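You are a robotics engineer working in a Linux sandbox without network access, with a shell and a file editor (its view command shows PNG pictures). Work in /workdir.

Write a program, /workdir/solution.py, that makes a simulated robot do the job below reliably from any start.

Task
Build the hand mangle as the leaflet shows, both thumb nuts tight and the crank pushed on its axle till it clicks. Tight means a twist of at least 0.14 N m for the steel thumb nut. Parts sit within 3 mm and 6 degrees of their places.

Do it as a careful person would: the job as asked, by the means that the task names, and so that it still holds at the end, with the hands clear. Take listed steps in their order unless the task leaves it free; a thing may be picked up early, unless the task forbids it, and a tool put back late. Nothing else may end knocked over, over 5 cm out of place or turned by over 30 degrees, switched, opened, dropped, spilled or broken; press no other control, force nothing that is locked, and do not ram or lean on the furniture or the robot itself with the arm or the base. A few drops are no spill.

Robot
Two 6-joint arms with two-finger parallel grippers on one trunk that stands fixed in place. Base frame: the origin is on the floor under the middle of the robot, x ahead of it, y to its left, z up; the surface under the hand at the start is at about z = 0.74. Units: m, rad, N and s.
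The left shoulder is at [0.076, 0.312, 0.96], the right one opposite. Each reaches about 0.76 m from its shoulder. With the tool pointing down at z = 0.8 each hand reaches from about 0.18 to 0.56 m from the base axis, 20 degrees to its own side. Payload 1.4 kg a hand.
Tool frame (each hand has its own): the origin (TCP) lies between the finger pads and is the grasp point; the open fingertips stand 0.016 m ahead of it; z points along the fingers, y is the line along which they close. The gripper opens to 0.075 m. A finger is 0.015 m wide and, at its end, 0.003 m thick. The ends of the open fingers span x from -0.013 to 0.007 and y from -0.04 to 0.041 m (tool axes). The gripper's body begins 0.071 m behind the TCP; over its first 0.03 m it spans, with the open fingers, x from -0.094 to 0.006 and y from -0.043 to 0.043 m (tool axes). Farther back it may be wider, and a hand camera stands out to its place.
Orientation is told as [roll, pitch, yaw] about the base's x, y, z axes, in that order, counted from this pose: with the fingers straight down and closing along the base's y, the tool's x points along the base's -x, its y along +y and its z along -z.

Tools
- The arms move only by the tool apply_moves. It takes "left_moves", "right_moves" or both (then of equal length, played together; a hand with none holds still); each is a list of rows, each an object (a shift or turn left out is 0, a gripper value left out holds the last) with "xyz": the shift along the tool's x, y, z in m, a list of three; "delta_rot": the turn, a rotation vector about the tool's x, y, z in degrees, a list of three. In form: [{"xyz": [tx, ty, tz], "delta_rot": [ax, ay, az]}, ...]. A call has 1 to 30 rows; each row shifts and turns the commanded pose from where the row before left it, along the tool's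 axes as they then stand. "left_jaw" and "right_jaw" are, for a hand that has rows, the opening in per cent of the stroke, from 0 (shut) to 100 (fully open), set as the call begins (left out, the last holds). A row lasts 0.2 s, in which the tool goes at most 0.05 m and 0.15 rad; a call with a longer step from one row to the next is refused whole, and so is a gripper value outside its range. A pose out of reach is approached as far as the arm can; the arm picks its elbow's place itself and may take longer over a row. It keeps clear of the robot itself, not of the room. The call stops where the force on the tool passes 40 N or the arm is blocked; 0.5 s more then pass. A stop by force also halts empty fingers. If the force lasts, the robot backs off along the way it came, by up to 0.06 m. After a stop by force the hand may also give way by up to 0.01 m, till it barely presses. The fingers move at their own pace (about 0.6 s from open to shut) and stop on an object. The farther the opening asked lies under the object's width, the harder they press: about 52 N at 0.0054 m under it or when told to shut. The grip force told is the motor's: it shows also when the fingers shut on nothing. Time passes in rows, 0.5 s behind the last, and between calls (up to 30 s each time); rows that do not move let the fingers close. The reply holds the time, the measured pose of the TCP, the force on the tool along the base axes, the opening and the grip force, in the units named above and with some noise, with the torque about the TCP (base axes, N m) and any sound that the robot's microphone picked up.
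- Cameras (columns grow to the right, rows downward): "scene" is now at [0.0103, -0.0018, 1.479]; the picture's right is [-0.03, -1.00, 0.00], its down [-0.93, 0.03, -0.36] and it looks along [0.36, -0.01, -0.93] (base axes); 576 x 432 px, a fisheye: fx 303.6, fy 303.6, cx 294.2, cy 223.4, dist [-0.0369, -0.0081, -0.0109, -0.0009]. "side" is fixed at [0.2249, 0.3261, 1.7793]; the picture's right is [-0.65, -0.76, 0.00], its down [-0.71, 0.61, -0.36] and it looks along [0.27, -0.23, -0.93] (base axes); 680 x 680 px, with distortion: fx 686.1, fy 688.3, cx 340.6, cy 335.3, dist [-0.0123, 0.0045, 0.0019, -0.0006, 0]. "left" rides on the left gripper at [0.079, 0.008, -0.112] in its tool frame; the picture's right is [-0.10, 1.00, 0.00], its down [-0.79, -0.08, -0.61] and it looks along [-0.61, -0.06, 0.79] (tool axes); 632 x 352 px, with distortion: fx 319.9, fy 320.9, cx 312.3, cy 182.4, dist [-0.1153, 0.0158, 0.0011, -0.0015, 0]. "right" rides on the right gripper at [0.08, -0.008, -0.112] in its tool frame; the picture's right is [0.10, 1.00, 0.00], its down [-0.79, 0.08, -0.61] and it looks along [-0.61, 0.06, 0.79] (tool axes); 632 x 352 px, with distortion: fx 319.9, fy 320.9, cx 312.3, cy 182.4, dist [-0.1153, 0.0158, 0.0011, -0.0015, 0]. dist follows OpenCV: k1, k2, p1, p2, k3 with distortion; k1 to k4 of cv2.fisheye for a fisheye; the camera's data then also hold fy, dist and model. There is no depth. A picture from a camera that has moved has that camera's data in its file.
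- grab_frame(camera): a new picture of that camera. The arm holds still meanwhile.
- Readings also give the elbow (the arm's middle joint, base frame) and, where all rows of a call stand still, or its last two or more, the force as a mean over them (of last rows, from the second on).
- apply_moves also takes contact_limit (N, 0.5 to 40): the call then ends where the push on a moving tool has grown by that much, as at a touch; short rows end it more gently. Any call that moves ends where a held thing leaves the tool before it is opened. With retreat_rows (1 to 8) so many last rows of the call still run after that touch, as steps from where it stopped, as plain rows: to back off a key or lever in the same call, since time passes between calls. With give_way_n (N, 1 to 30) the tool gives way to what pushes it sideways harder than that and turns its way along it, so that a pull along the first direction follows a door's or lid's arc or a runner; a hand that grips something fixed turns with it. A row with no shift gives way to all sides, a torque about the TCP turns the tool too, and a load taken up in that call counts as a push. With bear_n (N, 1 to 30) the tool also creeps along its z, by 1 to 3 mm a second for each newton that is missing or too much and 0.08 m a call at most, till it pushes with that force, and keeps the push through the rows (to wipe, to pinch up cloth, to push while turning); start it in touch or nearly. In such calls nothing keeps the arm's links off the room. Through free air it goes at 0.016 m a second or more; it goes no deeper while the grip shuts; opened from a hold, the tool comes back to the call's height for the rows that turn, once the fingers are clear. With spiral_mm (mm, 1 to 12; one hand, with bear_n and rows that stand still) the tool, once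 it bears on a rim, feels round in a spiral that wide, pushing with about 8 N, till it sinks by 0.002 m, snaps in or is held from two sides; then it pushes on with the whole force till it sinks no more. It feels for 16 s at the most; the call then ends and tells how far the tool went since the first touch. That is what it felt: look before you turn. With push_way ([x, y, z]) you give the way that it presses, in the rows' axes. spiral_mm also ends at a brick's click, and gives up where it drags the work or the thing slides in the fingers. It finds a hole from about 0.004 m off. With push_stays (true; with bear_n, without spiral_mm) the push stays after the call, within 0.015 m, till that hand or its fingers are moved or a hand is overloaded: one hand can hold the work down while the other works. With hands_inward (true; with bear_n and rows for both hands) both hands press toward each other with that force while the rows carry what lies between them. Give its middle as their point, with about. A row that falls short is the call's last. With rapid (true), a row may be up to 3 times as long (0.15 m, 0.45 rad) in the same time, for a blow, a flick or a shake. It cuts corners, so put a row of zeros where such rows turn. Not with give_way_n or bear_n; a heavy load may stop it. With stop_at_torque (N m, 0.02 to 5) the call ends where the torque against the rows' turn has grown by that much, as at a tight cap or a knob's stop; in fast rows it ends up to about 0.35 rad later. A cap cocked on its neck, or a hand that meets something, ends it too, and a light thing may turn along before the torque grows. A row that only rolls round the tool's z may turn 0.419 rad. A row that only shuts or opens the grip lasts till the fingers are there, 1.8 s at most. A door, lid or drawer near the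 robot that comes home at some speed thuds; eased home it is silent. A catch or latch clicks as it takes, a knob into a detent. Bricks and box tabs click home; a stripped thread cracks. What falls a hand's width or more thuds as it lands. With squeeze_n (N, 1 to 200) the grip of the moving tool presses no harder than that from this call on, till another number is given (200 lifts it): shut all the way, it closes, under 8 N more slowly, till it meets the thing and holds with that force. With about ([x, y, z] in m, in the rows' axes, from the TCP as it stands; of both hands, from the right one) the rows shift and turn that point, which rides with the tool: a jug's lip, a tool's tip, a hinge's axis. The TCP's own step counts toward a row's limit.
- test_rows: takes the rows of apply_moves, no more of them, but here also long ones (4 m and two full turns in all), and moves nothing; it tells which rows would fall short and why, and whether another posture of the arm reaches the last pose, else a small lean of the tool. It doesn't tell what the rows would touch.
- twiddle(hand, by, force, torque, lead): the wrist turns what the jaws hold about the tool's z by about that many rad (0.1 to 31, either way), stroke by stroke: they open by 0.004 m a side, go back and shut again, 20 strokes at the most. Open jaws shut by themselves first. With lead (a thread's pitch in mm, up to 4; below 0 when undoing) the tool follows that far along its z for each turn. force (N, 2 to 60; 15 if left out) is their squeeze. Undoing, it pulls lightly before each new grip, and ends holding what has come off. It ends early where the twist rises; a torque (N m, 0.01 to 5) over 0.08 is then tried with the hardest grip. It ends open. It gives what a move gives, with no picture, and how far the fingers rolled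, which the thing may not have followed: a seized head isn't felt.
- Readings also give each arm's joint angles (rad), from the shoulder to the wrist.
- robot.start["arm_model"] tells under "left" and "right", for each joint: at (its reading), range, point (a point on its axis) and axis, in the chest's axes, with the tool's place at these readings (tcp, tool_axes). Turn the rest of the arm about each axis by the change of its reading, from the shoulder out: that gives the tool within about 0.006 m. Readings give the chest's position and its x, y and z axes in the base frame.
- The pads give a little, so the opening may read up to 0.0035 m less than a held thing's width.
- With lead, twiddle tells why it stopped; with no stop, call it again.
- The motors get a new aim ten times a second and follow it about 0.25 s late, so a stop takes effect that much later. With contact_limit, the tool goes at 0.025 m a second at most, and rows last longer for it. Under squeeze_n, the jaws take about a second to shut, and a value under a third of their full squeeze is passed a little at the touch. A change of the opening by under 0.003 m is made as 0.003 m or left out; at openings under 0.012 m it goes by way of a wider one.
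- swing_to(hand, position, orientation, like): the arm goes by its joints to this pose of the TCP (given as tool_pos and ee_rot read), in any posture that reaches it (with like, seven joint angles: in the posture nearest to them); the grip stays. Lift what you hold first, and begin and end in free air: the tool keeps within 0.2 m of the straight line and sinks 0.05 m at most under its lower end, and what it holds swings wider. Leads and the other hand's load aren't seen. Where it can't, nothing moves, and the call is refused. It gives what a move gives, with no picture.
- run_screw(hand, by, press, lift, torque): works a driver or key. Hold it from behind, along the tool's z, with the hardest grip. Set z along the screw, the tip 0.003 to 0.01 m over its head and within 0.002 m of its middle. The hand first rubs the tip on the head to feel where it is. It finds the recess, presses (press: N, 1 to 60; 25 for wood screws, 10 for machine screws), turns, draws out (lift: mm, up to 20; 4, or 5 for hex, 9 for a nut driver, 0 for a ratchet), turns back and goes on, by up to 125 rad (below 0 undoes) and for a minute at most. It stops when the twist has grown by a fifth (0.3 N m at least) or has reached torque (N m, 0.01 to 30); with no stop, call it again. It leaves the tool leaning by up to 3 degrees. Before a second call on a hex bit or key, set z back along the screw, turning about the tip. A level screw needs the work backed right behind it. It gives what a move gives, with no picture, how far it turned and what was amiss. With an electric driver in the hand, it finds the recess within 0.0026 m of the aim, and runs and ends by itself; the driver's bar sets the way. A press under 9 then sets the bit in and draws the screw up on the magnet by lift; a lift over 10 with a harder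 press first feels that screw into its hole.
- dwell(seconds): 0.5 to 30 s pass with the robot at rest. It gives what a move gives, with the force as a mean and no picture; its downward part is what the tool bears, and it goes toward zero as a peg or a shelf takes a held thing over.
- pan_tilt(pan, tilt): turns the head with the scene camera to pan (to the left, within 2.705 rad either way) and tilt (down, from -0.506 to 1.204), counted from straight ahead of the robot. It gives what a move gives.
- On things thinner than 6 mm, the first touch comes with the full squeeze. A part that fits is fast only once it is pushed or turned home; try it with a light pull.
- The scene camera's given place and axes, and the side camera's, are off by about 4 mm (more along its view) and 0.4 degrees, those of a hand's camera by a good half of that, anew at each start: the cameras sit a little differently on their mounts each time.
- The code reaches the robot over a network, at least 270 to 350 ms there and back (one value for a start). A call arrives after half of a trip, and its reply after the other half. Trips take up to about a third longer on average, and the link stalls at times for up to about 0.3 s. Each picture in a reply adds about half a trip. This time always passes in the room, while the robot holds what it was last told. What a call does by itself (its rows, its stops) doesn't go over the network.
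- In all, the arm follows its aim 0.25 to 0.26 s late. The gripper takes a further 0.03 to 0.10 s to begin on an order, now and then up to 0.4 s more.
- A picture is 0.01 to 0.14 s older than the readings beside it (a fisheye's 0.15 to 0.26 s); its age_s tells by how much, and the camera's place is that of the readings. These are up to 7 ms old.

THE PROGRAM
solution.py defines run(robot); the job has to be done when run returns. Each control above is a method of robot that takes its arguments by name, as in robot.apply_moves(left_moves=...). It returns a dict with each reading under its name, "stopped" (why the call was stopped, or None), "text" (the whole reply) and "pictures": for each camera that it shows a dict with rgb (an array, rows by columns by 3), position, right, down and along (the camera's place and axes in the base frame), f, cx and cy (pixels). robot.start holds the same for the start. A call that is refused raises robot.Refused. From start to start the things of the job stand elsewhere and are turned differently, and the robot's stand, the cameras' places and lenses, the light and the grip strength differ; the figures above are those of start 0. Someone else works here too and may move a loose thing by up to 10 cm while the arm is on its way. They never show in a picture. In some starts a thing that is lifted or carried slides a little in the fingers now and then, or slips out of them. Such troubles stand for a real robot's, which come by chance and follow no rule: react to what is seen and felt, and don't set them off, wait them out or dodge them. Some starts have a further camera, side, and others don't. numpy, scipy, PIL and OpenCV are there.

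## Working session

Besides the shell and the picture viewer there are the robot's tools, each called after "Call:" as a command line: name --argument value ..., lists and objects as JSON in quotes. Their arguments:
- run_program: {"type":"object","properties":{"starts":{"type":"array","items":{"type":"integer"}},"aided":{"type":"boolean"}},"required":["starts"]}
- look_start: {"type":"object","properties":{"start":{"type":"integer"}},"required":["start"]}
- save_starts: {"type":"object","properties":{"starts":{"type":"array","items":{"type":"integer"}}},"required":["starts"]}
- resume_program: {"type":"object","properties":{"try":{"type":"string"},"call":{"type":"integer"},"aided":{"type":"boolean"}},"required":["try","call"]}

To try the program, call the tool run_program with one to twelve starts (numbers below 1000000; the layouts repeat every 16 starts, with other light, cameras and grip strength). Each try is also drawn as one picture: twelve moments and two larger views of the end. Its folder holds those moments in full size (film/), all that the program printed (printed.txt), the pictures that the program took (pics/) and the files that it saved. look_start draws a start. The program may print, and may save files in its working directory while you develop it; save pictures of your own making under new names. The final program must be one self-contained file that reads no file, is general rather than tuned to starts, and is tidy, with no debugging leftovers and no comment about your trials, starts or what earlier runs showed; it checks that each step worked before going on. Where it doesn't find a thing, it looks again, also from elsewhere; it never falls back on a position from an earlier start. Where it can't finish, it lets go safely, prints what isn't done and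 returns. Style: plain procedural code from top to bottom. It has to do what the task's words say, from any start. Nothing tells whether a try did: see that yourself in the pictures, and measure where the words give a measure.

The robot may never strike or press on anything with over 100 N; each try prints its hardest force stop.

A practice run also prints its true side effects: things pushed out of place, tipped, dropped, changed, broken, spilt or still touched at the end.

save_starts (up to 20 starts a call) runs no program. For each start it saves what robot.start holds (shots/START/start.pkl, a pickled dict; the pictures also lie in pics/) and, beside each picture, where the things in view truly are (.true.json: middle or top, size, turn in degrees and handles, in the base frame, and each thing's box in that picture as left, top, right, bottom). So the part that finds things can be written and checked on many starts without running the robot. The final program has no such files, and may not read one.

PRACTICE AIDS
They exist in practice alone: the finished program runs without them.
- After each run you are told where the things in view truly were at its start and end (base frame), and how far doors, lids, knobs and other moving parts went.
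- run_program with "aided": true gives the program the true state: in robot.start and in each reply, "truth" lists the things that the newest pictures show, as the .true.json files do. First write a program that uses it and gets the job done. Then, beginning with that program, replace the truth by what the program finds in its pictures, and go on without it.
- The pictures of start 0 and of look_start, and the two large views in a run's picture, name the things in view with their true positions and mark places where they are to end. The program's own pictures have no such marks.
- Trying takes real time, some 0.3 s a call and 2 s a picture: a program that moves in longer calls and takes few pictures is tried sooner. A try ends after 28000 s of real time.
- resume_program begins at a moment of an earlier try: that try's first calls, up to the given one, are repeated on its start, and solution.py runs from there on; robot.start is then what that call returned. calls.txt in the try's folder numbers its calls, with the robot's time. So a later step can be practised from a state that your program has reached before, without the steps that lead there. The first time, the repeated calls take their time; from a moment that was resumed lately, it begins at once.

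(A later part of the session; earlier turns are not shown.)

```bash
cd /workdir; cat src/a_geometry.py src/b_shapes.py
```

```text
"""Builds the hand mangle.

Everything is reckoned in the frame of the work board: the origin lies on the board under the middle of the
mangle's base, x points away from the robot, y along the rollers, z up. Shapes are given in mm, poses in m.
"""
import collections
import contextlib
import itertools
import os

os.environ.setdefault("OMP_NUM_THREADS", "1")
os.environ.setdefault("OPENBLAS_NUM_THREADS", "1")

import cv2
import numpy as np
from scipy.spatial import ConvexHull
from scipy.spatial.transform import Rotation

cv2.setNumThreads(1)
MM = 1e-3
DEG = np.pi / 180
EX, EY, EZ = np.eye(3)


# ---------------------------------------------------------------- poses (single or stacked)

def unit(v):
    return v / np.maximum(np.linalg.norm(v, axis=-1, keepdims=True), 1e-12)


def pose(R=np.eye(3), p=(0, 0, 0)):
    T = np.zeros(np.broadcast_shapes(np.shape(R)[:-2], np.shape(p)[:-1]) + (4, 4))
    T[..., :3, :3], T[..., :3, 3], T[..., 3, 3] = R, p, 1
    return T


def shift(p):
    return pose(p=p)


def at(x=0, y=0, z=0):
    return shift(np.array([x, y, z]) * MM)


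def spin(v):
    v = np.array(v, float)
    return pose(Rotation.from_rotvec(v.reshape(-1, 3)).as_matrix().reshape(v.shape[:-1] + (3, 3)))


def turn(axis, angle):
    return spin(np.multiply.outer(angle, axis))


def twist(x):
    return pose(spin(x[..., 3:])[..., :3, :3], x[..., :3])


def untwist(T):
    v = Rotation.from_matrix(T[..., :3, :3].reshape(-1, 3, 3)).as_rotvec()
    return np.concatenate([T[..., :3, 3], v.reshape(T.shape[:-2] + (3,))], -1)


def inv(T):
    R = np.swapaxes(T[..., :3, :3], -1, -2)
    return pose(R, -(R @ T[..., :3, 3:])[..., 0])


def move(T, P):
    P = np.asarray(P)
    if P.ndim == 1:
        return T[..., :3, :3] @ P + T[..., :3, 3]
    return P @ np.swapaxes(T[..., :3, :3], -1, -2) + T[..., None, :3, 3]


def adjoint(T):
    R, p = T[:3, :3], T[:3, 3]
    return np.block([[R, np.cross(p, R.T).T], [np.zeros((3, 3)), R]])


def bend(a, b):
    """The shortest turn that takes direction a into direction b."""
    axis = np.cross(a, b)
    return turn(unit(axis), np.arctan2(np.linalg.norm(axis), np.dot(a, b)))


def about(point, R):
    return shift(point) @ R @ shift(-np.asarray(point))


def grid(*axes):
    return np.stack(np.meshgrid(*axes, indexing='ij'), -1).reshape(-1, len(axes))


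def products(*sets):
    out = np.eye(4)[None]
    for s in sets:
        out = (out[:, None] @ np.reshape(s, (1, -1, 4, 4))).reshape(-1, 4, 4)
    return out


def turns(axis, n):
    return turn(axis, np.arange(n) * 2 * np.pi / n)


# ---------------------------------------------------------------- the arms' kinematics

SIDE = {'left': 1, 'right': -1}
OTHER = {'left': 'right', 'right': 'left'}
DOWN = turn(EY, np.pi)
Q_LOW = np.array([-2.583, -1.535, 0.035, -1.535, 0.035, -2.059])
Q_HIGH = np.array([3.019, 2.059, 3.054, 1.535, 3.106, 2.059])
FLANGE = at(166.3, 0, -44) @ turn(EY, np.pi / 2)


def chain(hand, q):
    """The frames of elbow, wrist and tool at the joint angles q, in the robot's base frame."""
    s = SIDE[hand]
    upper = at(60, 300 * s, 960) @ turn(EZ, -s * q[..., 0]) @ at(20) @ turn(EY, q[..., 1])
    elbow = upper @ at(z=264) @ turn(EY, q[..., 2] - np.pi / 2)
    wrist = elbow @ at(245, 0, 60) @ turn(EY, q[..., 3])
    return elbow, wrist, wrist @ at(74) @ turn(EZ, s * (q[..., 4] - np.pi / 2)) @ turn(EX, -s * q[..., 5]) @ FLANGE


def forward(hand, q):
    return chain(hand, q)[2]


def inverse(hand, T):
    """Joint angles for the tool poses T, and the room left to the nearest limit (rad; negative: out of reach)."""
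    s = SIDE[hand]
    F = T @ inv(FLANGE)
    W = F[..., :3, 3] - [0.06, 0.3 * s, 0.96]
    swing = np.arctan2(W[..., 1], W[..., 0])
    R = turn(EZ, -swing) @ F
    pitch, yaw = np.arctan2(-R[..., 2, 0], R[..., 0, 0]), np.arcsin(R[..., 1, 0].clip(-1, 1))
    roll = np.arctan2(-R[..., 1, 2], R[..., 1, 1])
    r, h = np.hypot(W[..., 0], W[..., 1]) - 0.02 - 0.074 * np.cos(pitch), W[..., 2] + 0.074 * np.sin(pitch)
    a, b = 0.264, np.hypot(0.245, 0.06)
    c = (r * r + h * h - a * a - b * b) / (2 * a * b)
    knee = np.arccos(c.clip(-1, 1))
    q1 = np.arctan2(r, h) - np.arctan2(b * np.sin(knee), a + b * np.cos(knee))
    q2 = knee + np.arctan2(0.06, 0.245)
    q = np.stack([-s * swing, q1, q2, pitch - q1 - q2 + np.pi / 2, np.pi / 2 + s * yaw, -s * roll], -1)
    return q, np.minimum(np.minimum(q - Q_LOW, Q_HIGH - q).min(-1), (0.97 - c) * 1.5)


def jacobian(hand, q, point=(0, 0, 0)):
    """How a point of the tool shifts and how the tool turns (base axes) with each joint."""
    T = forward(hand, np.asarray(q)[..., None, :] + np.eye(7, 6) * 1e-6) @ shift(point)
    D = T[..., :6, :, :] - T[..., 6:, :, :]
    S = D[..., :3, :3] @ np.swapaxes(T[..., 6:, :3, :3], -1, -2)
    return np.swapaxes(np.concatenate([D[..., :3, 3], S[..., [2, 0, 1], [1, 2, 0]]], -1), -1, -2) / 1e-6


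# ---------------------------------------------------------------- shapes, made of convex pieces

GLOSSY = ('steel', 'grey')


def hull(points, colour, blunt=0):
    """A convex piece. The edges of a blunt one are rounded and count for less in a picture."""
    V = np.array(points, float) * MM
    H = ConvexHull(V)
    planes, face = np.unique(H.equations.round(7) + 0., axis=0, return_inverse=True)
    edges = [(*V[np.delete(corners, k)], planes[face[i], :3], planes[face[j], :3])
             for i, corners in enumerate(H.simplices) for k, j in enumerate(H.neighbors[i])
             if i < j and planes[face[i], :3] @ planes[face[j], :3] < 0.9999]
    V = V[H.vertices]
    mid = (V.min(0) + V.max(0)) / 2
    return dict(V=V, planes=planes, edges=edges, colour=colour, blunt=blunt, faces=H.points[H.simplices],
                mid=mid, radius=np.linalg.norm(V - mid, axis=1).max())


def box(x, y, z, colour, blunt=0):
    return hull(grid(x, y, z), colour, blunt)


def circle(r, h, centre=(0, 0), axis=2, n=28):
    a = np.arange(n) * 2 * np.pi / n
    return np.roll(np.c_[centre[0] + r * np.cos(a), centre[1] + r * np.sin(a), np.full(n, h)], axis + 1, axis=1)


def rod(profile, colour, centre=(0, 0), axis=2):
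    return hull(np.vstack([circle(r, h, centre, axis) for r, h in profile]), colour)


def outside(pieces, P):
    """How far the points P lie outside the pieces, at least."""
    return np.min([(P @ c['planes'][:, :3].T + c['planes'][:, 3]).max(-1) for c in pieces], axis=0)


def shape(pieces, holes=(), step=3):
    """Pieces with points along their edges. A row of 'edges' holds place, direction, the two faces' normals,
    weight, sort (0 a corner, 1 a crease, 2 the rim of a hole, 3 a line on a round surface), spacing and gloss."""
    rows = []
    for c in pieces:
        for a, b, m, n in c['edges']:
            length = np.linalg.norm(b - a)
            count = max(1, round(min(length / MM / step, 6 + length / MM / step / 2)))
            rows += [np.r_[a + (t + .5) / count * (b - a), (b - a) / length, m, n, 1 / (1 + c['blunt']),
                           3 * (m @ n > .93), length / count, c['colour'] in GLOSSY] for t in range(count)]
    E = np.array(rows)
    out, side = unit(E[:, 6:9] + E[:, 9:12]), unit(E[:, 6:9] - E[:, 9:12])
    over, left, right = (outside(pieces, E[:, :3] + 2e-4 * d) < 0 for d in (out, side, -side))
    crease = over & (left != right) & (E[:, 13] == 0)
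    E[crease, 13] = 1
    E = E[crease | ~(over | left | right)]
    for r, h, centre, axis, sign in holes:
        C = circle(r, h, centre, axis, 16) * MM
        normal, outward = np.eye(3)[axis] * sign, unit(C - C.mean(0))
        E = np.vstack([E, np.c_[C, np.cross(normal, outward), [normal] * 16, -outward, [[1, 2, r * MM * .4, 0]] * 16]])
    V = np.vstack([c['V'] for c in pieces])
    mid = (V.min(0) + V.max(0)) / 2
    return dict(pieces=pieces, edges=E, V=V, mid=mid, radius=np.linalg.norm(V - mid, axis=1).max())


def skin(pieces, step):
    """Points all over the pieces' surfaces, about step mm apart."""
    P = [c['V'] for c in pieces]
    for corners in np.concatenate([c['faces'] for c in pieces]):
        n = int(np.linalg.norm(corners - np.roll(corners, 1, 0), axis=1).max() / MM / step * 2) + 1
        w = grid(np.arange(n + 1), np.arange(n + 1))
        w = w[w.sum(1) <= n] / n
        P.append(np.c_[w, 1 - w.sum(1)] @ corners)
    P = np.vstack(P)
    P = P[outside(pieces, P) > -1e-5]
    P = P[np.argsort(-np.linalg.norm(P - P.mean(0), axis=1))]
    return P[np.unique(np.floor(P / MM / step + .5), axis=0, return_index=True)[1]]


BOTH = (1, -1)
BOARD_X, BOARD_Y, TABLE_X, TABLE_Z = (-249, 99), (-384.5, 361.3), -285, -11
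FRAME_JIGS, ROLLER_JIGS, APRON_JIG, BAR_JIG = (-20, 55), (341, 277), -255, (-190, -10)
STUD_X, STUD_Y, STUD_TOP, BASE_TOP, FRAME_TOP, SOCKET_X = 17.5, 97, 160, 22, 116, -55


def board_shape():
    P = [box(BOARD_X, BOARD_Y, (TABLE_Z, 0), 'brown')]
    for s in BOTH:
        P += [box((x + 9 * s, x + 15.8 * s), (171, 219), (0, 12), 'wood') for x in FRAME_JIGS]
        P += [box((-65 + 52 * e, -65 + 68 * e), (y + 16.4 * s, y + 21.3 * s), (0, 8), 'wood')
              for y in ROLLER_JIGS for e in BOTH]
        P += [box((-15 + 61 * s, -15 + 68.6 * s), (-30, 30), (0, 7), 'wood'),
              box((-45, 15), (131.2 * s, 138.7 * s), (0, 7), 'wood'),
              box((-35, 35), (APRON_JIG + 6.6 * s, APRON_JIG + 13.4 * s), (0, 12.2), 'wood')]
    return shape(P, step=4)


def base_shape():
    P = [box((-75, 44), (-129, 129), (0, BASE_TOP), 'wood', 9)]
    for s in BOTH:
        P += [hull([(x, STUD_Y * s + e * y, BASE_TOP + z) for x in (-27, 27)
                    for y, z in ((8.6, 0), (14, 0), (14, 6), (10.4, 6), (8.6, 3))], 'green', 1) for e in BOTH]
        P += [box((28.8 * s, 31.5 * s), (-50, 50), (BASE_TOP, 27), 'wood', 1),
              box((SOCKET_X + 6.7 * s, SOCKET_X + 12.9 * s), (-58, 58), (BASE_TOP, 36), 'wood'),
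              box((SOCKET_X - 6.7, SOCKET_X + 6.7), (50.7 * s, 58 * s), (BASE_TOP, 36), 'wood'),
              rod([(3, BASE_TOP), (3.1, STUD_TOP - 2), (1.8, STUD_TOP)], 'steel', (STUD_X * s, STUD_Y * s))]
    return shape(P)


def frame_shape():
    P = [box((7.2 * s, 28 * s), (-7.8, 7.8), (0, 94), 'green') for s in BOTH]
    return shape(P + [box((-7.2, 7.2), (-7.8, 7.8), (0, 22), 'green')], [(3.7, 94, (STUD_X, 0), 2, 1)], 2)


def bearing_shape(colour, upper):
    """An H of two flanges and a web with a V groove; the upper one is upside down and has a pin."""
    P = []
    cheek = ((13, 0), (9.8, 0), (8.5, 3), (8.5, 15.7), (9.8, 18.7), (13, 18.7))
    for s in BOTH:
        parts = [[(s * x, y, z) for y in (-13, 13) for x, z in ((0, 0), (5.3, 0), (6.6, 3), (6.6, 18.7), (0, 12.1))]]
        parts += [[(s * x, e * y, z) for y, z in cheek for x in (13, 6.6 if z else 5.3)] for e in BOTH]
        P += [hull([(x, y, 18.7 - z if upper else z) for x, y, z in part], colour) for part in parts]
    if upper:
        P.append(rod([(4, 18.7), (4, 25.7), (2.5, 27.7)], colour))
    return shape(P, step=1.5)


def roller_shape(colour, long_end):
    return shape([rod([(17, -83), (17, 83)], colour, axis=1)] +
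                 [rod([(6, 83 * s), (6, (end - 1.5) * s), (4.5, end * s)], 'steel', axis=1)
                  for s, end in ((1, 115), (-1, long_end))], step=2.5)


def pan_shape():
    P = [box((-26.2, 26.2), (-79.2, 79.2), (0, 1.5), 'grey')]
    corner = ((26.2, 76.8), (27.8, 76.8), (26.6, 79.6), (23.8, 80.8), (23.8, 79.2))
    for s in BOTH:
        P += [box((26.2 * s, 27.8 * s), (-76.8, 76.8), (0, 18), 'grey'), box((-23.8, 23.8), (79.2 * s, 80.8 * s), (0, 18), 'grey')]
        P += [hull([(s * x, e * y, z) for x, y in corner for z in (0, 18)], 'grey', 3) for e in BOTH]
    return shape(P)


def finger_shape(s):
    knuckle = [(x, s * y, -11) for x in (-26, 6.5) for y in (0, 7.5)]
    tip = [(x, s * y, 16) for x in (-6.5, 6.5) for y in (0, 2.8)]
    root = [(x, s * y, z) for x in (-72, 6.5) for y in (4.4, 25) for z in (-53, -62)]
    return shape([hull(tip + knuckle, 'black'), hull(knuckle + root, 'black', 3)])


SHAPES = dict(
    board=board_shape(), base=base_shape(), frame=frame_shape(), pan=pan_shape(),
    lower_bearing=bearing_shape('brass', False), upper_bearing=bearing_shape('black', True),
    lower_roller=roller_shape('cream', 115), upper_roller=roller_shape('blue', 138),
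    buffer=shape([rod([(8.9, 0), (10.1, 6), (10.1, 10), (8.9, 16)], 'red')],
                 [(4.6, 16, (0, 0), 2, 1), (4.6, 0, (0, 0), 2, -1)], 1.5),
    bar=shape([box((-27, 27), (-112, 112), (0, 14), 'wood')],
              [(3.8, 14, (STUD_X * s, STUD_Y * s), 2, 1) for s in BOTH]),
    nut=shape([rod([(6, 0), (6, 6)], 'steel'), rod([(12, 6), (12, 17)], 'steel')],
              [(3.3, 17, (0, 0), 2, 1), (3.3, 0, (0, 0), 2, -1)], 1.5),
    apron=shape([box((-6, 6), (-50, 50), (0, 47.5), 'wood'), box((-19.7, 19.7), (-74.7, 74.7), (47.5, 55.7), 'wood', 1)]),
    crank=shape([rod([(12, 0), (12, -21)], 'red', axis=1), box((-11.6, 11.6), (-18.4, -11.7), (-71.4, -9.6), 'red', 1),
                 rod([(12, -18.4), (12, -58), (10, -60)], 'wood', (-60, 0), 1)], [(7.6, 0, (0, 0), 1, 1)], 2))
FINGERS = {s: finger_shape(s) for s in BOTH}
PALM = shape([box((-94, 8), (-48, 48), (-101, -64), 'black')], step=50)
WRIST = shape([rod([(40, -101), (52, -150), (52, -260)], 'black', (-44, 0)), box((0, 100), (-18, 18), (-140, -104), 'black')], step=900)
FOREARM = shape([hull([(x, y, x / 4 + z) for x in (-40, 290) for y in (-48, 48) for z in (-55, 55)], 'white')], step=900)
HAND_ZONE = shape([box((-130, 135), (-88, 88), (-290, -65), 'white'),
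                   hull([*grid((-130, 45), (-88, 88), [-65]), *grid((-40, 40), (-70, 70), [45])], 'white')], step=900)
LEAFLET = hull([(x + z * .25, y, z) for x in (122, 300) for y in (-290, 330) for z in (-11, 320)], 'white')
ROOM = shape([box((-280, 900), (-900, 900), (-60, TABLE_Z), 'wood'), LEAFLET,
              box((-280, 400), (-900, -500), (-11, 45), 'white')], step=900)
UNKNOWN = shape([box((-290, 120), (-460, 400), (-11, 35), 'white')], step=900)
APRON_ZONE = shape([box((-23, 23), (-78, 78), (0, 59), 'wood')], step=900)
TRUNK = shape([box((-200, 170), (-440, 440), (787, 864), 'black'), box((-200, 70), (-80, 80), (0, 1600), 'black')] +
              [box((0, 116), (252 * s, 348 * s), (840, 1010), 'black') for s in BOTH], step=900)
```

```bash
cd /workdir; cat src/c_belief.py; cat src/e_moving.py | head -220
```

```text
# ---------------------------------------------------------------- what is known: one Kalman filter
# Its state holds where the robot stands, how each arm and camera differs from its readings, and where each
# thing lies. A thing's pose is given on the board or, while it is held, in the tool.

KINDS = dict(base='base', pan='pan', frame_1='frame', frame_2='frame', lower_bearing_1='lower_bearing',
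             lower_bearing_2='lower_bearing', lower_roller='lower_roller', upper_roller='upper_roller',
             upper_bearing_1='upper_bearing', upper_bearing_2='upper_bearing', buffer_1='buffer', buffer_2='buffer',
             bar='bar', nut_1='nut', nut_2='nut', apron='apron', crank='crank')
AXIS = dict(nut=EZ, buffer=EZ, lower_roller=EY, upper_roller=EY)
SKIN = {kind: skin(SHAPES[kind]['pieces'], max(5, SHAPES[kind]['radius'] / MM / 10)) for kind in set(KINDS.values())}
ARM_TERMS = dict(zero=([0] * 6, [15, 25, 25, 45, 45, 45]), flex=([0, -12, -5, -35, -80, 0], [1, 15, 15, 30, 60, 40]),
                 play=([-2, -1, 0, 0, -1, -.5], [1.5] * 6), mount=([0] * 6, [9, 5, 5, 6, 12, 2]),
                 eye=([0] * 6, [3, 3, 3, 4, 4, 4]), drift=([0] * 6, [.8, .8, .8, 2.5, 2.5, 2.5]))
SLOT = {key: np.arange(6) + 6 * i for i, key in
        enumerate(['stand', 'head', *itertools.product(SIDE, ARM_TERMS), *KINDS])}
USUAL_LAG = np.array([[5, 18, 17, 11, 13, 11], [-4, -19, -11, -11, -13, -12]]) * 1e-3  # turning back, and on
STIFFNESS = np.array([80, 80, 80, 13, 10, 10])
WEIGHT_AT = np.array([-40, 0, -100]) * MM
world = {}
things = {}
arms = {}
album = []


def begin(start):
    """Sets up the filter from the first readings."""
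    n = 6 * len(SLOT)
    world.update(X=np.zeros(n), P=np.eye(n) * 1e-6, stand=at(-550, 0, -751), home=None, last={}, misses=[], clicks=0,
                 intent=None, failed=[], staged=[], tight=set())
    things.clear()
    album.clear()
    for hand in SIDE:
        tool = read_tool(start, hand)
        q = inverse(hand, tool)[0]
        arms[hand] = dict(q=q, aim=q, seen_at=q, opening=start[hand + '_opening'], lag=USUAL_LAG.copy(),
                          sighted=False, adrift=False, busy=False, lens=start['pictures'][hand],
                          eye=inv(tool) @ read_camera(start['pictures'][hand]))
        for term, (mean, spread) in ARM_TERMS.items():
            forget((hand, term), np.array(spread) * 1e-3)
            world['X'][SLOT[hand, term]] = np.array(mean) * 1e-3


def read_tool(reply, hand):
    return pose(Rotation.from_euler('xyz', reply[hand + '_ee_rot']).as_matrix(), reply[hand + '_tool_pos']) @ DOWN


def read_camera(picture):
    u, _, v = np.linalg.svd(np.array([picture['right'], picture['down'], picture['along']], float).T)
    return pose(u @ v, picture['position'])


def spread(mm, mrad):
    return np.r_[np.ones(3) * mm, np.ones(3) * mrad] * 1e-3


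def forget(key, sigma):
    i = SLOT[key]
    world['X'][i] = world['P'][i] = world['P'][:, i] = 0
    world['P'][i, i] = np.square(sigma)


def loosen(key, sigma):
    world['P'][SLOT[key], SLOT[key]] += np.square(sigma)


def own_doubt(kind, T, sigma):
    """The covariance of a shape's twist, from the spread of its middle along the axes that T is given in."""
    A = adjoint(pose(T[:3, :3].T, SHAPES[kind]['mid']))
    return A @ np.diag(np.square(sigma)) @ A.T


def unsettle(name, sigma):
    """Allows for a thing having moved, along the axes of the board or of the hand that holds it."""
    world['P'][np.ix_(SLOT[name], SLOT[name])] += own_doubt(KINDS[name], own_pose(name), sigma)


def put(name, T, sigma, hand=None, seat=None):
    """Takes a thing to be at T; sigma is along the axes of the board, or of the hand that holds it.
    A thing that is built in also has its seat."""
    things[name] = dict(T=T, hand=hand, seat=seat)
    if not hand:
        world['last'][name] = T
    forget(name, sigma)
    world['P'][np.ix_(SLOT[name], SLOT[name])] = own_doubt(KINDS[name], T, sigma)


def stand(X=None):
    """The robot's base frame on the board."""
    return twist((world['X'] if X is None else X)[..., SLOT['stand']]) @ world['stand']


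def table():
    """The place where the board was found, seen from where it is now."""
    return at() if world['home'] is None else stand() @ inv(world['home'])


def arm_frame(hand, X):
    shoulder = at(60, 300 * SIDE[hand], 960)
    return stand(X) @ shoulder @ twist(X[..., SLOT[hand, 'mount']]) @ inv(shoulder)


def joint_error(hand, q, lag, X):
    lever = jacobian(hand, q, WEIGHT_AT)[..., 2, :]
    return X[..., SLOT[hand, 'zero']] + X[..., SLOT[hand, 'flex']] * lever + X[..., SLOT[hand, 'play']] * np.tanh(lag / .003)


def tool(hand, q=None, X=None):
    """Where the tool truly is when the joints read q."""
    X, arm = world['X'] if X is None else X, arms[hand]
    q = arm['q'] if q is None else q
    true = q + joint_error(hand, q, arm['aim'] - arm['q'], X)
    return arm_frame(hand, X) @ forward(hand, true) @ twist(X[..., SLOT[hand, 'drift']])


def joints(hand, T, exact=True):
    """The joint readings that bring the tool to T, and the room left to the joints' limits."""
    X, arm = world['X'], arms[hand]
    true, room = inverse(hand, inv(arm_frame(hand, X)) @ T @ inv(twist(X[SLOT[hand, 'drift']])))
    q = true - joint_error(hand, arm['q'], arm['aim'] - arm['q'], X)
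    if exact:
        q = true - joint_error(hand, q, arm['aim'] - arm['q'], X)
    return q, np.minimum(np.minimum(q - Q_LOW, Q_HIGH - q).min(-1), room + .05)


def own_pose(name, X=None):
    return things[name]['T'] @ twist((world['X'] if X is None else X)[SLOT[name]])


def where(name):
    hand = things[name]['hand']
    return tool(hand) @ own_pose(name) if hand else own_pose(name)


def held(hand):
    return next((name for name, thing in things.items() if thing['hand'] == hand), None)


def lost():
    """Where the things were last that are missing now; they may still be there."""
    return {name: T for name, T in world['last'].items() if name not in things}


def built_in():
    return [name for name, thing in things.items() if thing['seat'] is not None]


def jolt(mm):
    """Allows for a shift of the base in its jig, with all that is built on it."""
    A = np.zeros((len(world['X']), 6))
    for name in {'base', *built_in()} & things.keys():
        A[SLOT[name]] = adjoint(inv(own_pose(name))) * np.array([1, 1, 0, 0, 0, 7]) * mm * MM
    world['P'] += A @ A.T


def shape_of(name):
    return SHAPES[KINDS[name]]


def bulk_of(name):
    """The shape that others have to keep clear of. The apron tips over easily as long as it stands free."""
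    return APRON_ZONE if name == 'apron' and name not in built_in() else shape_of(name)


def middle(name):
    return move(where(name), shape_of(name)['mid'])


# ---------------------------------------------------------------- keeping clear

def balls(points, radius):
    points = np.reshape(points, (-1, 3))
    return np.c_[points, np.full(len(points), radius * MM)]


BODY_BALLS = np.vstack([
    balls(grid(np.linspace(-84, -3, 6), np.linspace(-35, 35, 6), [-77]) * MM, 12),
    balls(grid([-72, -44, -16], [-22, 0, 22], [-98]) * MM, 24), balls(grid([-44], [0], [-125]) * MM, 38),
    balls(grid([-44], [0], [-165, -220]) * MM, 54), balls(grid(np.arange(0, 70, 16), [0], [-122]) * MM, 17),
    balls(grid([82], [0], [-120]) * MM, 25)])
FINGER_BALLS = {s: np.vstack([balls(skin(FINGERS[s]['pieces'][:1], 4.5), 0), balls(skin(FINGERS[s]['pieces'][1:], 11), 1)])
                for s in BOTH}


def finger_balls(opening):
    return np.vstack([FINGER_BALLS[s] + [0, s * opening / 2, 0, 0] for s in BOTH])


def hand_balls(opening):
    return np.vstack([BODY_BALLS, finger_balls(opening)])


def laden_balls(hand):
    name, B = held(hand), hand_balls(arms[hand]['opening'])
    return np.vstack([B, balls(move(own_pose(name), SKIN[KINDS[name]]), 0)]) if name else B


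def finger_bodies(opening, T=at()):
    return [(FINGERS[s], T @ shift(EY * s * opening / 2)) for s in BOTH]


def arm_bodies(hand, q=None):
    """An arm's shapes, posed on the board."""
    T, elbow = tool(hand, q), chain(hand, arms[hand]['q'] if q is None else q)[0]
    return [(PALM, T), (WRIST, T), (FOREARM, stand() @ elbow), *finger_bodies(arms[hand]['opening'], T)]


def arm_zone(hand, q=None):
    """The room that the other arm has to leave to this one."""
    return [(HAND_ZONE, tool(hand, q)), arm_bodies(hand, q)[2]]


def obstacles(hand):
    """All that a hand has to keep clear of, but the other arm."""
    posed = dict(room=(ROOM, table()), trunk=(TRUNK, stand()), board=(SHAPES['board'], at()))
    posed.update({name: (bulk_of(name), where(name)) for name, thing in things.items() if thing['hand'] != hand})
    if len(things) < len(KINDS):
        posed.update({name: (bulk_of(name), T) for name, T in lost().items()}, unknown=(UNKNOWN, at()))
    return list(posed.values())


def clearance(T, B, posed, far=.03):
    """For each pose T: the gap between the balls B, carried by it, and the posed shapes (at most far)."""
    if np.size(T) / 16 * len(B) > 3e5:
        halves = np.array_split(np.reshape(T, (-1, 4, 4)), 2)
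        return np.concatenate([clearance(half, B, posed, far) for half in halves]).reshape(np.shape(T)[:-2])
    P = np.ascontiguousarray(move(np.reshape(T, (-1, 4, 4)), B[:, :3]).reshape(-1, 3).T, np.float32)
    radius = np.tile(B[:, 3], len(P.T) // len(B)).astype(np.float32)
    gap = np.full(len(radius), far)

    def near(i, V):
        low, high = V.min(0) - far, V.max(0) + far
        for k in (2, 1, 0):
            i = i[np.abs(P[k, i] - (low[k] + high[k]) / 2) < (high[k] - low[k]) / 2 + radius[i]]
        return i

    everywhere = np.arange(len(radius))
    for body, M in posed:
        some = near(everywhere, move(M, body['V']))
        for c in body['pieces'] if len(some) else ():
            i = near(some, move(M, c['V']))
            gap[i] = np.minimum(gap[i], outside([c], move(inv(M), P[:, i].T)) - radius[i])
    return gap.reshape(np.shape(T)[:-2] + (len(B),)).min(-1)


def luck(hand, T):
    """For tool poses: 1, but less near those at which something has gone wrong before."""
    factor = np.ones(T.shape[:-2])
    for F in [F for failed, F in world['failed'] if failed == hand]:
        apart = np.linalg.norm((T - F)[..., :3, 3], axis=-1) / .05 + np.linalg.norm((T - F)[..., :3, :3], axis=(-2, -1)) / .6
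        factor *= 1 - .8 * np.exp(-apart ** 2)
    return factor


def shun():
    """Remembers that something went wrong at the tool pose that was last aimed for."""
    world['failed'] += [world['intent']] if world['intent'] else []
    world['intent'] = None


# ---------------------------------------------------------------- moving the arms
# The joints are soft and have friction, so each trails its command by a lag that depends on the way it last moved.

WIND_UP = np.array([8, 20, 20, 14, 10, 10]) * 1e-3
WEIGHTS = dict(frame=1.7, lower_roller=3.3, upper_roller=3.4, bar=1.)


class Stopped(Exception):
    """A move ended early."""


TROUBLES = Stopped, LookupError, ValueError  # the latter two: a thing was lost from sight, or no way was found


def note(reply):
    for hand, arm in arms.items():
        arm.update(q=inverse(hand, read_tool(reply, hand))[0], opening=reply[hand + '_opening'])
    world['clicks'] += any(sound in str(reply.get('heard')) for sound in ('click', 'snap'))
    return reply


def strides(hand, path):
    T = forward(hand, path)
    return untwist(inv(T[:-1]) @ T[1:])


def lengths(steps, shift_per_row, turn_per_row):
    return np.maximum(np.linalg.norm(steps[:, :3], axis=1) / shift_per_row, np.linalg.norm(steps[:, 3:], axis=1) / turn_per_row)


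def between(path, s):
    return np.array([np.interp(s, np.arange(len(path)), column) for column in np.transpose(path)]).T


def rows_along(hand, path):
    """Rows that take the command along a path. The robot rounds each row, and the next one makes up for that."""
    T, rows = forward(hand, arms[hand]['aim']), []
    for goal in forward(hand, path):
        x = untwist(inv(T) @ goal)
        xyz, degrees = x[:3].round(4), (x[3:] / DEG).round(2)
        rows.append(dict(xyz=xyz.tolist(), delta_rot=degrees.tolist()))
        T = T @ twist(np.r_[xyz, degrees * DEG])
    arms[hand]['aim'] = inverse(hand, T)[0]
    return rows


def play(robot, aims, strict=True, **options):
    """Commands joint angles, a row at a time; aims holds a path for each hand that moves.
    Unless strict, the move may end where the robot holds the arm back from itself."""
    paths = {hand: np.vstack([arms[hand]['aim'], np.clip(path, Q_LOW + .005, Q_HIGH - .005)]) for hand, path in aims.items()}
    cuts = np.max([lengths(strides(hand, path), .045, .14) for hand, path in paths.items()], axis=0).astype(int) + 1
    s = np.cumsum(np.repeat(1 / cuts, cuts))
    for first in range(0, len(s), 30):
        rows = {hand + '_moves': rows_along(hand, between(path, s[first:first + 30])) for hand, path in paths.items()}
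        reply = note(robot.apply_moves(**rows, **options))
        if reply['stopped'] or 'out of reach' in reply['text']:
            for hand in aims:
                lose_aim(hand)
            if reply['stopped'] or strict:
                raise Stopped(reply['stopped'] or 'held back')
            break
    return reply


def play_together(robot, paths):
    count = max(len(path) for path in paths.values())
    return play(robot, {hand: between(path, np.linspace(0, len(path) - 1, count)) for hand, path in paths.items()})


def relax(hand):
    """The command under which the arm stays where it is without pressing on anything."""
    return arms[hand]['q'] - arms[hand]['lag'].mean(0)


def burden(hand, q):
    """What to add to the command for the arm to bear the thing that it holds."""
    name = held(hand)
    if not name:
        return 0
    return jacobian(hand, q, move(own_pose(name), shape_of(name)['mid']))[..., 2, :] * WEIGHTS.get(KINDS[name], .4) / STIFFNESS


def lose_aim(hand):
    arms[hand].update(aim=relax(hand) + burden(hand, arms[hand]['q']), adrift=True)


def regain_aim(robot, hand):
    """After a call that moved the command by itself, sets it anew. The hand has to be in free air."""
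    arm = arms[hand]
    if arm['adrift']:
        T = forward(hand, arm['aim'])
        with contextlib.suppress(robot.Refused):
            note(robot.swing_to(hand=hand, position=T[:3, 3].tolist(), like=np.insert(arm['aim'], 2, 0).tolist(),
                                orientation=Rotation.from_matrix((T @ DOWN)[:3, :3]).as_euler('xyz').tolist()))
            arm['adrift'] = False


def paced(hand, corners, speed=.03):
    """Rows along straight lines in the joints, with a gentle start and end; speed is in m a row."""
    dense = between(corners, np.linspace(0, len(corners) - 1, 20 * len(corners) - 19))
    s = np.r_[0, np.cumsum(lengths(strides(hand, dense), speed, speed * 4.2) + 1e-9)]
    count = int(s[-1]) + 2
    pace = np.cumsum(np.minimum(np.minimum(np.arange(count), np.arange(count)[::-1]) + 1, 2))
    return between(dense, np.interp(pace / pace[-1] * s[-1], s, np.arange(len(dense))))


def ahead_of(hand, path):
    """The commands under which the readings follow the path; also each joint's last way and how far it went so."""
    arm = arms[hand]
    way = (arm['aim'] > relax(hand) + burden(hand, arm['q'])).astype(int)
    turned_at, extreme, aims = arm['q'].copy(), arm['q'].copy(), []
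    for q in path:
        onward = (q - extreme) * (2 * way - 1)
        turning = onward < -1e-3
        way = np.where(turning, 1 - way, way)
        turned_at, extreme = np.where(turning, extreme, turned_at), np.where(turning | (onward > 0), q, extreme)
        aims.append(q - arm['lag'][way, np.arange(6)])
    return np.array(aims) + burden(hand, path), way, np.abs(extreme - turned_at)


def glide(robot, hand, path, **options):
    """Leads the readings along a path through free air, and learns the joints' lag from that."""
    arm = arms[hand]
    if (np.minimum(path - Q_LOW, Q_HIGH - path) < -.04).any():
        raise Stopped('out of reach')
    aims, way, run = ahead_of(hand, path)
    play(robot, {hand: np.vstack([aims, aims[-1]])}, **options)
    if np.abs(arm['q'] - path[-1]).max() > .08:
```

```bash
cd /workdir; cat src/e_moving.py | tail -n +221; cat src/g_start.py
```

```text
        lose_aim(hand)
        raise Stopped('off course')
    j = np.flatnonzero(run > .7 * WIND_UP)
    usual = USUAL_LAG[way[j], j]
    arm['lag'][way[j], j] = np.clip((arm['q'] - arm['aim'] + burden(hand, arm['q']))[j], usual - .03, usual + .03)


def line(hand, start, end, step):
    """The joints' rows for a straight move of the tool."""
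    x = untwist(inv(start) @ end)
    count = int(lengths(x[None], step, step * 6)[0]) + 1
    return joints(hand, start @ twist(np.outer(np.arange(1, count + 1) / count, x)))[0]


def run_up(hand, T, way, run):
    """A path that ends with a straight run to T along the way, and in which every joint arrives with its known lag."""
    start = shift(-way * run) @ T
    first, second, last = joints(hand, np.array([shift(-way * .009) @ start, start, T]))[0]
    sense = np.where(last - second > -1e-3, 1, -1)
    wound = second - sense * np.maximum(sense * (second - first), WIND_UP - np.abs(last - second))
    return np.vstack([paced(hand, [arms[hand]['q'], wound], .012), between([wound, second], [.33, .67, 1]),
                      line(hand, start, T, max(.003, run / 6))])


def raised(q, angle):
    """The arm lifted at the shoulder and, if it is folded, at the elbow; the tool still points about the same way."""
    elbow = np.clip(q[2] - 1.7, 0, .8)
    return np.clip(q + angle * np.array([0, -1, -elbow, 1 + elbow, 0, 0]), Q_LOW + .05, Q_HIGH - .05)


def sampled(hand, corners, step):
    """Joint angles along straight lines in the joints, the tool going about step from one to the next."""
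    dense = between(corners, np.linspace(0, len(corners) - 1, 20 * len(corners) - 19))
    s = np.r_[0, np.cumsum(lengths(strides(hand, dense), step, step * 8) + 1e-9)]
    return between(dense, np.interp(np.linspace(0, s[-1], int(s[-1]) + 3), s, np.arange(len(dense))))


def way_costs(hand, ways, step):
    """What each way costs, by its length and by how near it comes to anything."""
    runs, B = [sampled(hand, way, step) for way in ways], laden_balls(hand)
    T = tool(hand, np.vstack(runs))
    gaps = clearance(T, np.vstack([B[:len(BODY_BALLS)], B[len(BODY_BALLS)::2]]), obstacles(hand) + arm_zone(OTHER[hand]))
    return np.array([step * (1 + 2 * (np.maximum(.028 - gap, 0) / .01) ** 2).sum() + max(min(gap[0], gap[-1], .012) - gap.min(), 0) / .004
                     for gap in np.split(gaps, np.cumsum([len(run) for run in runs])[:-1])])


def route(hand, goal):
    """Corners of the cheapest clear way in the joints from here to the goal."""
    q, lifts = arms[hand]['q'], np.array([0, .08, .17, .28, .42, .6])
    ways = np.array([[q, raised(q, a), raised(goal, b), goal] for a, b in grid(lifts, lifts) if abs(a - b) < .45])
    ways = ways[np.argsort(way_costs(hand, ways, .04))[:6]]
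    return ways[way_costs(hand, ways, .008).argmin()]


def park_pose(hand):
    return inverse(hand, at(300, 520 * SIDE[hand], 1010) @ turn(EZ, .6 * SIDE[hand]) @ turn(EY, -.3) @ DOWN)[0]


def park(robot, hand):
    if np.abs(arms[hand]['q'] - park_pose(hand)).max() > .2:
        regain_aim(robot, hand)
        glide(robot, hand, paced(hand, route(hand, park_pose(hand))))


def travel(robot, hand, goal):
    """Takes a hand to the joint angles goal. The other one makes way, unless it is at work."""
    if not arms[OTHER[hand]]['busy'] and not held(OTHER[hand]):
        park(robot, OTHER[hand])
    regain_aim(robot, hand)
    glide(robot, hand, paced(hand, route(hand, goal)))
    if np.abs(arms[hand]['lag'] - USUAL_LAG).max() > .014:  # the command may not be where it is thought to be
        arms[hand]['lag'] = USUAL_LAG.copy()
        lose_aim(hand)
    regain_aim(robot, hand)


def jaw(hand, opening):
    return {hand + '_jaw': float(np.clip(opening / .075, 0, 1) * 100)}


def set_jaws(robot, hand, opening, rows=2, **options):
    return play(robot, {hand: [arms[hand]['aim']] * rows}, **jaw(hand, opening), **options)


def straight(robot, hand, T, step=.012):
    """Moves the tool straight toward T, as far as the arm can."""
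    aims = ahead_of(hand, line(hand, tool(hand), T, step))[0]
    play(robot, {hand: np.vstack([aims, aims[-1]])}, strict=False)


def miss(hand, T, point=(0, 0, 0)):
    """How far a point of the tool is from where it would be at the tool pose T."""
    return move(tool(hand), point) - move(T, point)


def arrive(robot, hand, T):
    """Comes to T along the fingers, and does so again while the readings show the fingertips beside it."""
    for _ in range(3):
        glide(robot, hand, run_up(hand, T, T[:3, 2], .02))
        if np.linalg.norm(np.cross(miss(hand, T, .01 * EZ), T[:3, 2])) < .0015:
            break


def pressing(hand, q, force, point=(0, 0, 0)):
    """What to add to the command at the joint angles q for a point of the tool to press with a force (board's axes)."""
    return force @ stand()[:3, :3] @ jacobian(hand, q, point)[..., :3, :] / STIFFNESS


def pushing(hand, T, force, point=(0, 0, 0), step=.005):
    """The commands for a straight move to T at whose end a point of the tool presses with a force."""
    aims = ahead_of(hand, line(hand, tool(hand), T, step))[0]
    aims = aims[np.minimum(np.arange(max(len(aims), 4) + 1), len(aims) - 1)] + pressing(hand, arms[hand]['q'], force, point)
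    return aims + np.outer([.75, .5, .25] + [0] * (len(aims) - 3), arms[hand]['aim'] - aims[0])


# ---------------------------------------------------------------- looking from somewhere

def viewpoints(hand, target, distance, posed):
    """Places from which a hand's camera has a point in the part of its picture that the fingers leave free.
    Returns their tool poses and joint angles, how well each can be taken, and bearing, elevation, distance and pan."""
    toward = target - move(stand(), [.06, .3 * SIDE[hand], .96])
    looks = grid(np.arange(-80, 81, 20) * DEG, np.array([15, 28, 41, 55, 70]) * DEG, [.85, 1, 1.25], np.array([0, -22, 22]) * DEG)
    aside, elevation, far, pan = looks.T
    sight = turn(EZ, np.arctan2(toward[1], toward[0]) + aside) @ turn(EY, elevation) @ pose(np.array([[0, 0, 1], [1, 0, 0], [0, 1, 0]]))
    T = shift(target) @ sight @ shift(np.outer(-far * distance, EZ)) @ turn(EY, pan) @ turn(EX, -15 * DEG) @ inv(arms[hand]['eye'])
    q, room = joints(hand, T, False)
    near = np.argsort(-room)[:max((room > .05).sum(), 10)]
    gap = clearance(T[near], np.vstack([hand_balls(arms[hand]['opening']), finger_balls(0)]), posed)
    worth = (30 * np.minimum(room[near] - .15, 0) + 300 * (gap - .03) - 50 * ((room[near] < .05) | (gap < .012)) -
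             10 * np.maximum(q[near, 0] - .8, 0) + 8 * (luck(hand, T[near]) - 1))
    return T[near], q[near], worth - .1 * np.abs(q[near] - arms[hand]['q']).sum(1), looks[near]


def look_from(robot, hand, q):
    """Takes an empty hand to the joint angles q and shuts the fingers, which then hide least, once they have been sighted."""
    world['intent'] = hand, tool(hand, q)
    travel(robot, hand, q)
    opening = 0 if arms[hand]['sighted'] else .075
    if abs(arms[hand]['opening'] - opening) > .01:
        set_jaws(robot, hand, opening, 4)


def view(robot, target, distance=.25, hands=tuple(SIDE), askew=0):
    """Looks at a point from a good place; askew (rad) asks for a view more from one side."""
    best = []
    for hand in hands:
        T, q, worth, looks = viewpoints(hand, target, distance, obstacles(hand))
        aside, elevation, far, pan = looks.T
        rays = target + unit((T @ arms[hand]['eye'])[:, :3, 3] - target)[:, None] * np.arange(.05, .2, .01)[:, None]
        score = (worth + 80 * clearance(shift(rays), balls(np.zeros(3), 0), obstacles(hand), .012).min(1) -
                 (aside - askew) ** 2 - 3 * (elevation - 55 * DEG) ** 2 - 8 * (far - 1) ** 2 - 4 * pan ** 2 -
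                 2 * np.linalg.norm(target - move(stand(), [.06, .3 * SIDE[hand], .75])))
        best.append((score.max(), hand, q[score.argmax()]))
    score, hand, q = max(best, key=lambda option: option[0])
    look_from(robot, hand, q)
    return look(robot, hand)


def imagined(hand, T):
    """Stands in for the picture that a hand would take with its tool at T."""
    view = T @ arms[hand]['eye']
    return dict(arms[hand]['lens'], hand=hand, view=view, up=view[2, :3], other_arm=arm_bodies(OTHER[hand]),
                opening=arms[hand]['opening'] if held(hand) else 0)


def telling_points(name):
    """The points of a thing whose places matter: of a round one, those on its axis."""
    V, axis = shape_of(name)['V'], AXIS.get(KINDS[name])
    return V if axis is None else np.outer(V @ axis, axis)


def vantage(hand, name, target, known, posed):
    """Where a hand's camera adds most to what is known of a thing's twist: that view's score, and the joint angles."""
    T, q, worth, looks = viewpoints(hand, target, .22 + shape_of(name)['radius'] / 3, posed)
    V = telling_points(name)
    A = np.concatenate([np.broadcast_to(np.eye(3), (len(V), 3, 3)), np.cross(np.eye(3)[:, None], V).transpose(1, 2, 0)], 2)
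    lever, prior = np.einsum('nij,nik->jk', A, A) / len(V), np.diag(spread(4, 100) ** -2.)
    chosen = peaks(worth - 3 * looks[:, 2], looks * [1, 1, 0, 1], .3, 40)
    doubts = [np.trace(np.linalg.solve(prior + (known + insight(imagined(hand, T[i]), name)) / 4, lever)) for i in chosen]
    score = .3 * worth[chosen] - np.log(doubts)
    return score.max(), q[chosen[score.argmax()]]


# ---------------------------------------------------------------- finding the kit

JIG_PLACES = dict(
    frame_1=at(FRAME_JIGS[0], 195) @ turn(EZ, np.pi / 2), frame_2=at(FRAME_JIGS[1], 195) @ turn(EZ, np.pi / 2),
    lower_roller=at(-65, ROLLER_JIGS[0], 17) @ turn(EZ, -np.pi / 2), upper_roller=at(-65, ROLLER_JIGS[1], 17) @ turn(EZ, -np.pi / 2),
    bar=at(*BAR_JIG, 8))


def find_board(robot):
    """Finds the board with the head camera."""
    for tilt in (1.1, .95, 1.2):
        note(robot.pan_tilt(pan=0, tilt=tilt))
        note(robot.dwell(seconds=.5))
        pic = take_picture(robot, 'scene')
        forget('head', spread(4, 8))
        forget('stand', np.array([60, 80, 4, .1, .1, 100]) * 1e-3)
        put('base', at(), spread(.01, .01))
        for name, T in JIG_PLACES.items():
            put(name, T, spread(1, 15) * ON_FLAT)
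        if digest(pic, 20000)['match'] > .35:
            return True
    return False


SURVEY = np.array([(x, y, 0) for x, y in ((-60, 140), (-110, 290), (-245, 310), (-245, 170), (-245, 20), (-70, -130), (-245, -130),
                                          (-245, -270), (-245, -390), (-100, -385), (30, -400), (70, -260))]) * MM


def survey(robot):
    """Looks over the whole board, left hand first."""
    for target in SURVEY:
        view(robot, target, .22 if target[0] < -.1 else .26, ['left' if target[1] > -.05 else 'right'])
    return True


def find(robot, name):
    """Looks round until a thing is found, beginning where it was last."""
    beside = np.array([[-.1, .43, 0], [-.1, -.47, 0], [.11, -.4, 0], [.09, .2, 0], [.09, -.1, 0]])
    targets = np.vstack([SURVEY, move(table(), beside)])
    if name in world['last']:
        last = move(world['last'][name], shape_of(name)['mid'])
        targets = np.vstack([[last] * 2, targets[np.argsort(np.linalg.norm(targets - last, axis=1))]])
    for count, target in enumerate([*targets, *targets]):
        askew = .6 * (-1) ** (count + count // len(targets))
        vote = discover(name, album)
        if .05 < vote < .7:
            place = middle(name)
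            del things[name]
            view(robot, place, .19 + SHAPES[KINDS[name]]['radius'] / 2, askew=askew)
            vote = discover(name, album)
        if vote > (.35 if count < len(targets) else .2):
            return True
        things.pop(name, None)
        view(robot, target, .24, askew=askew)
    return False


def find_all(robot):
    """Finds the things whose place is not known, the large ones first. Tells whether all are found."""
    return all([name in things or find(robot, name) for name in sorted(KINDS, key=lambda name: -shape_of(name)['radius'])])
```

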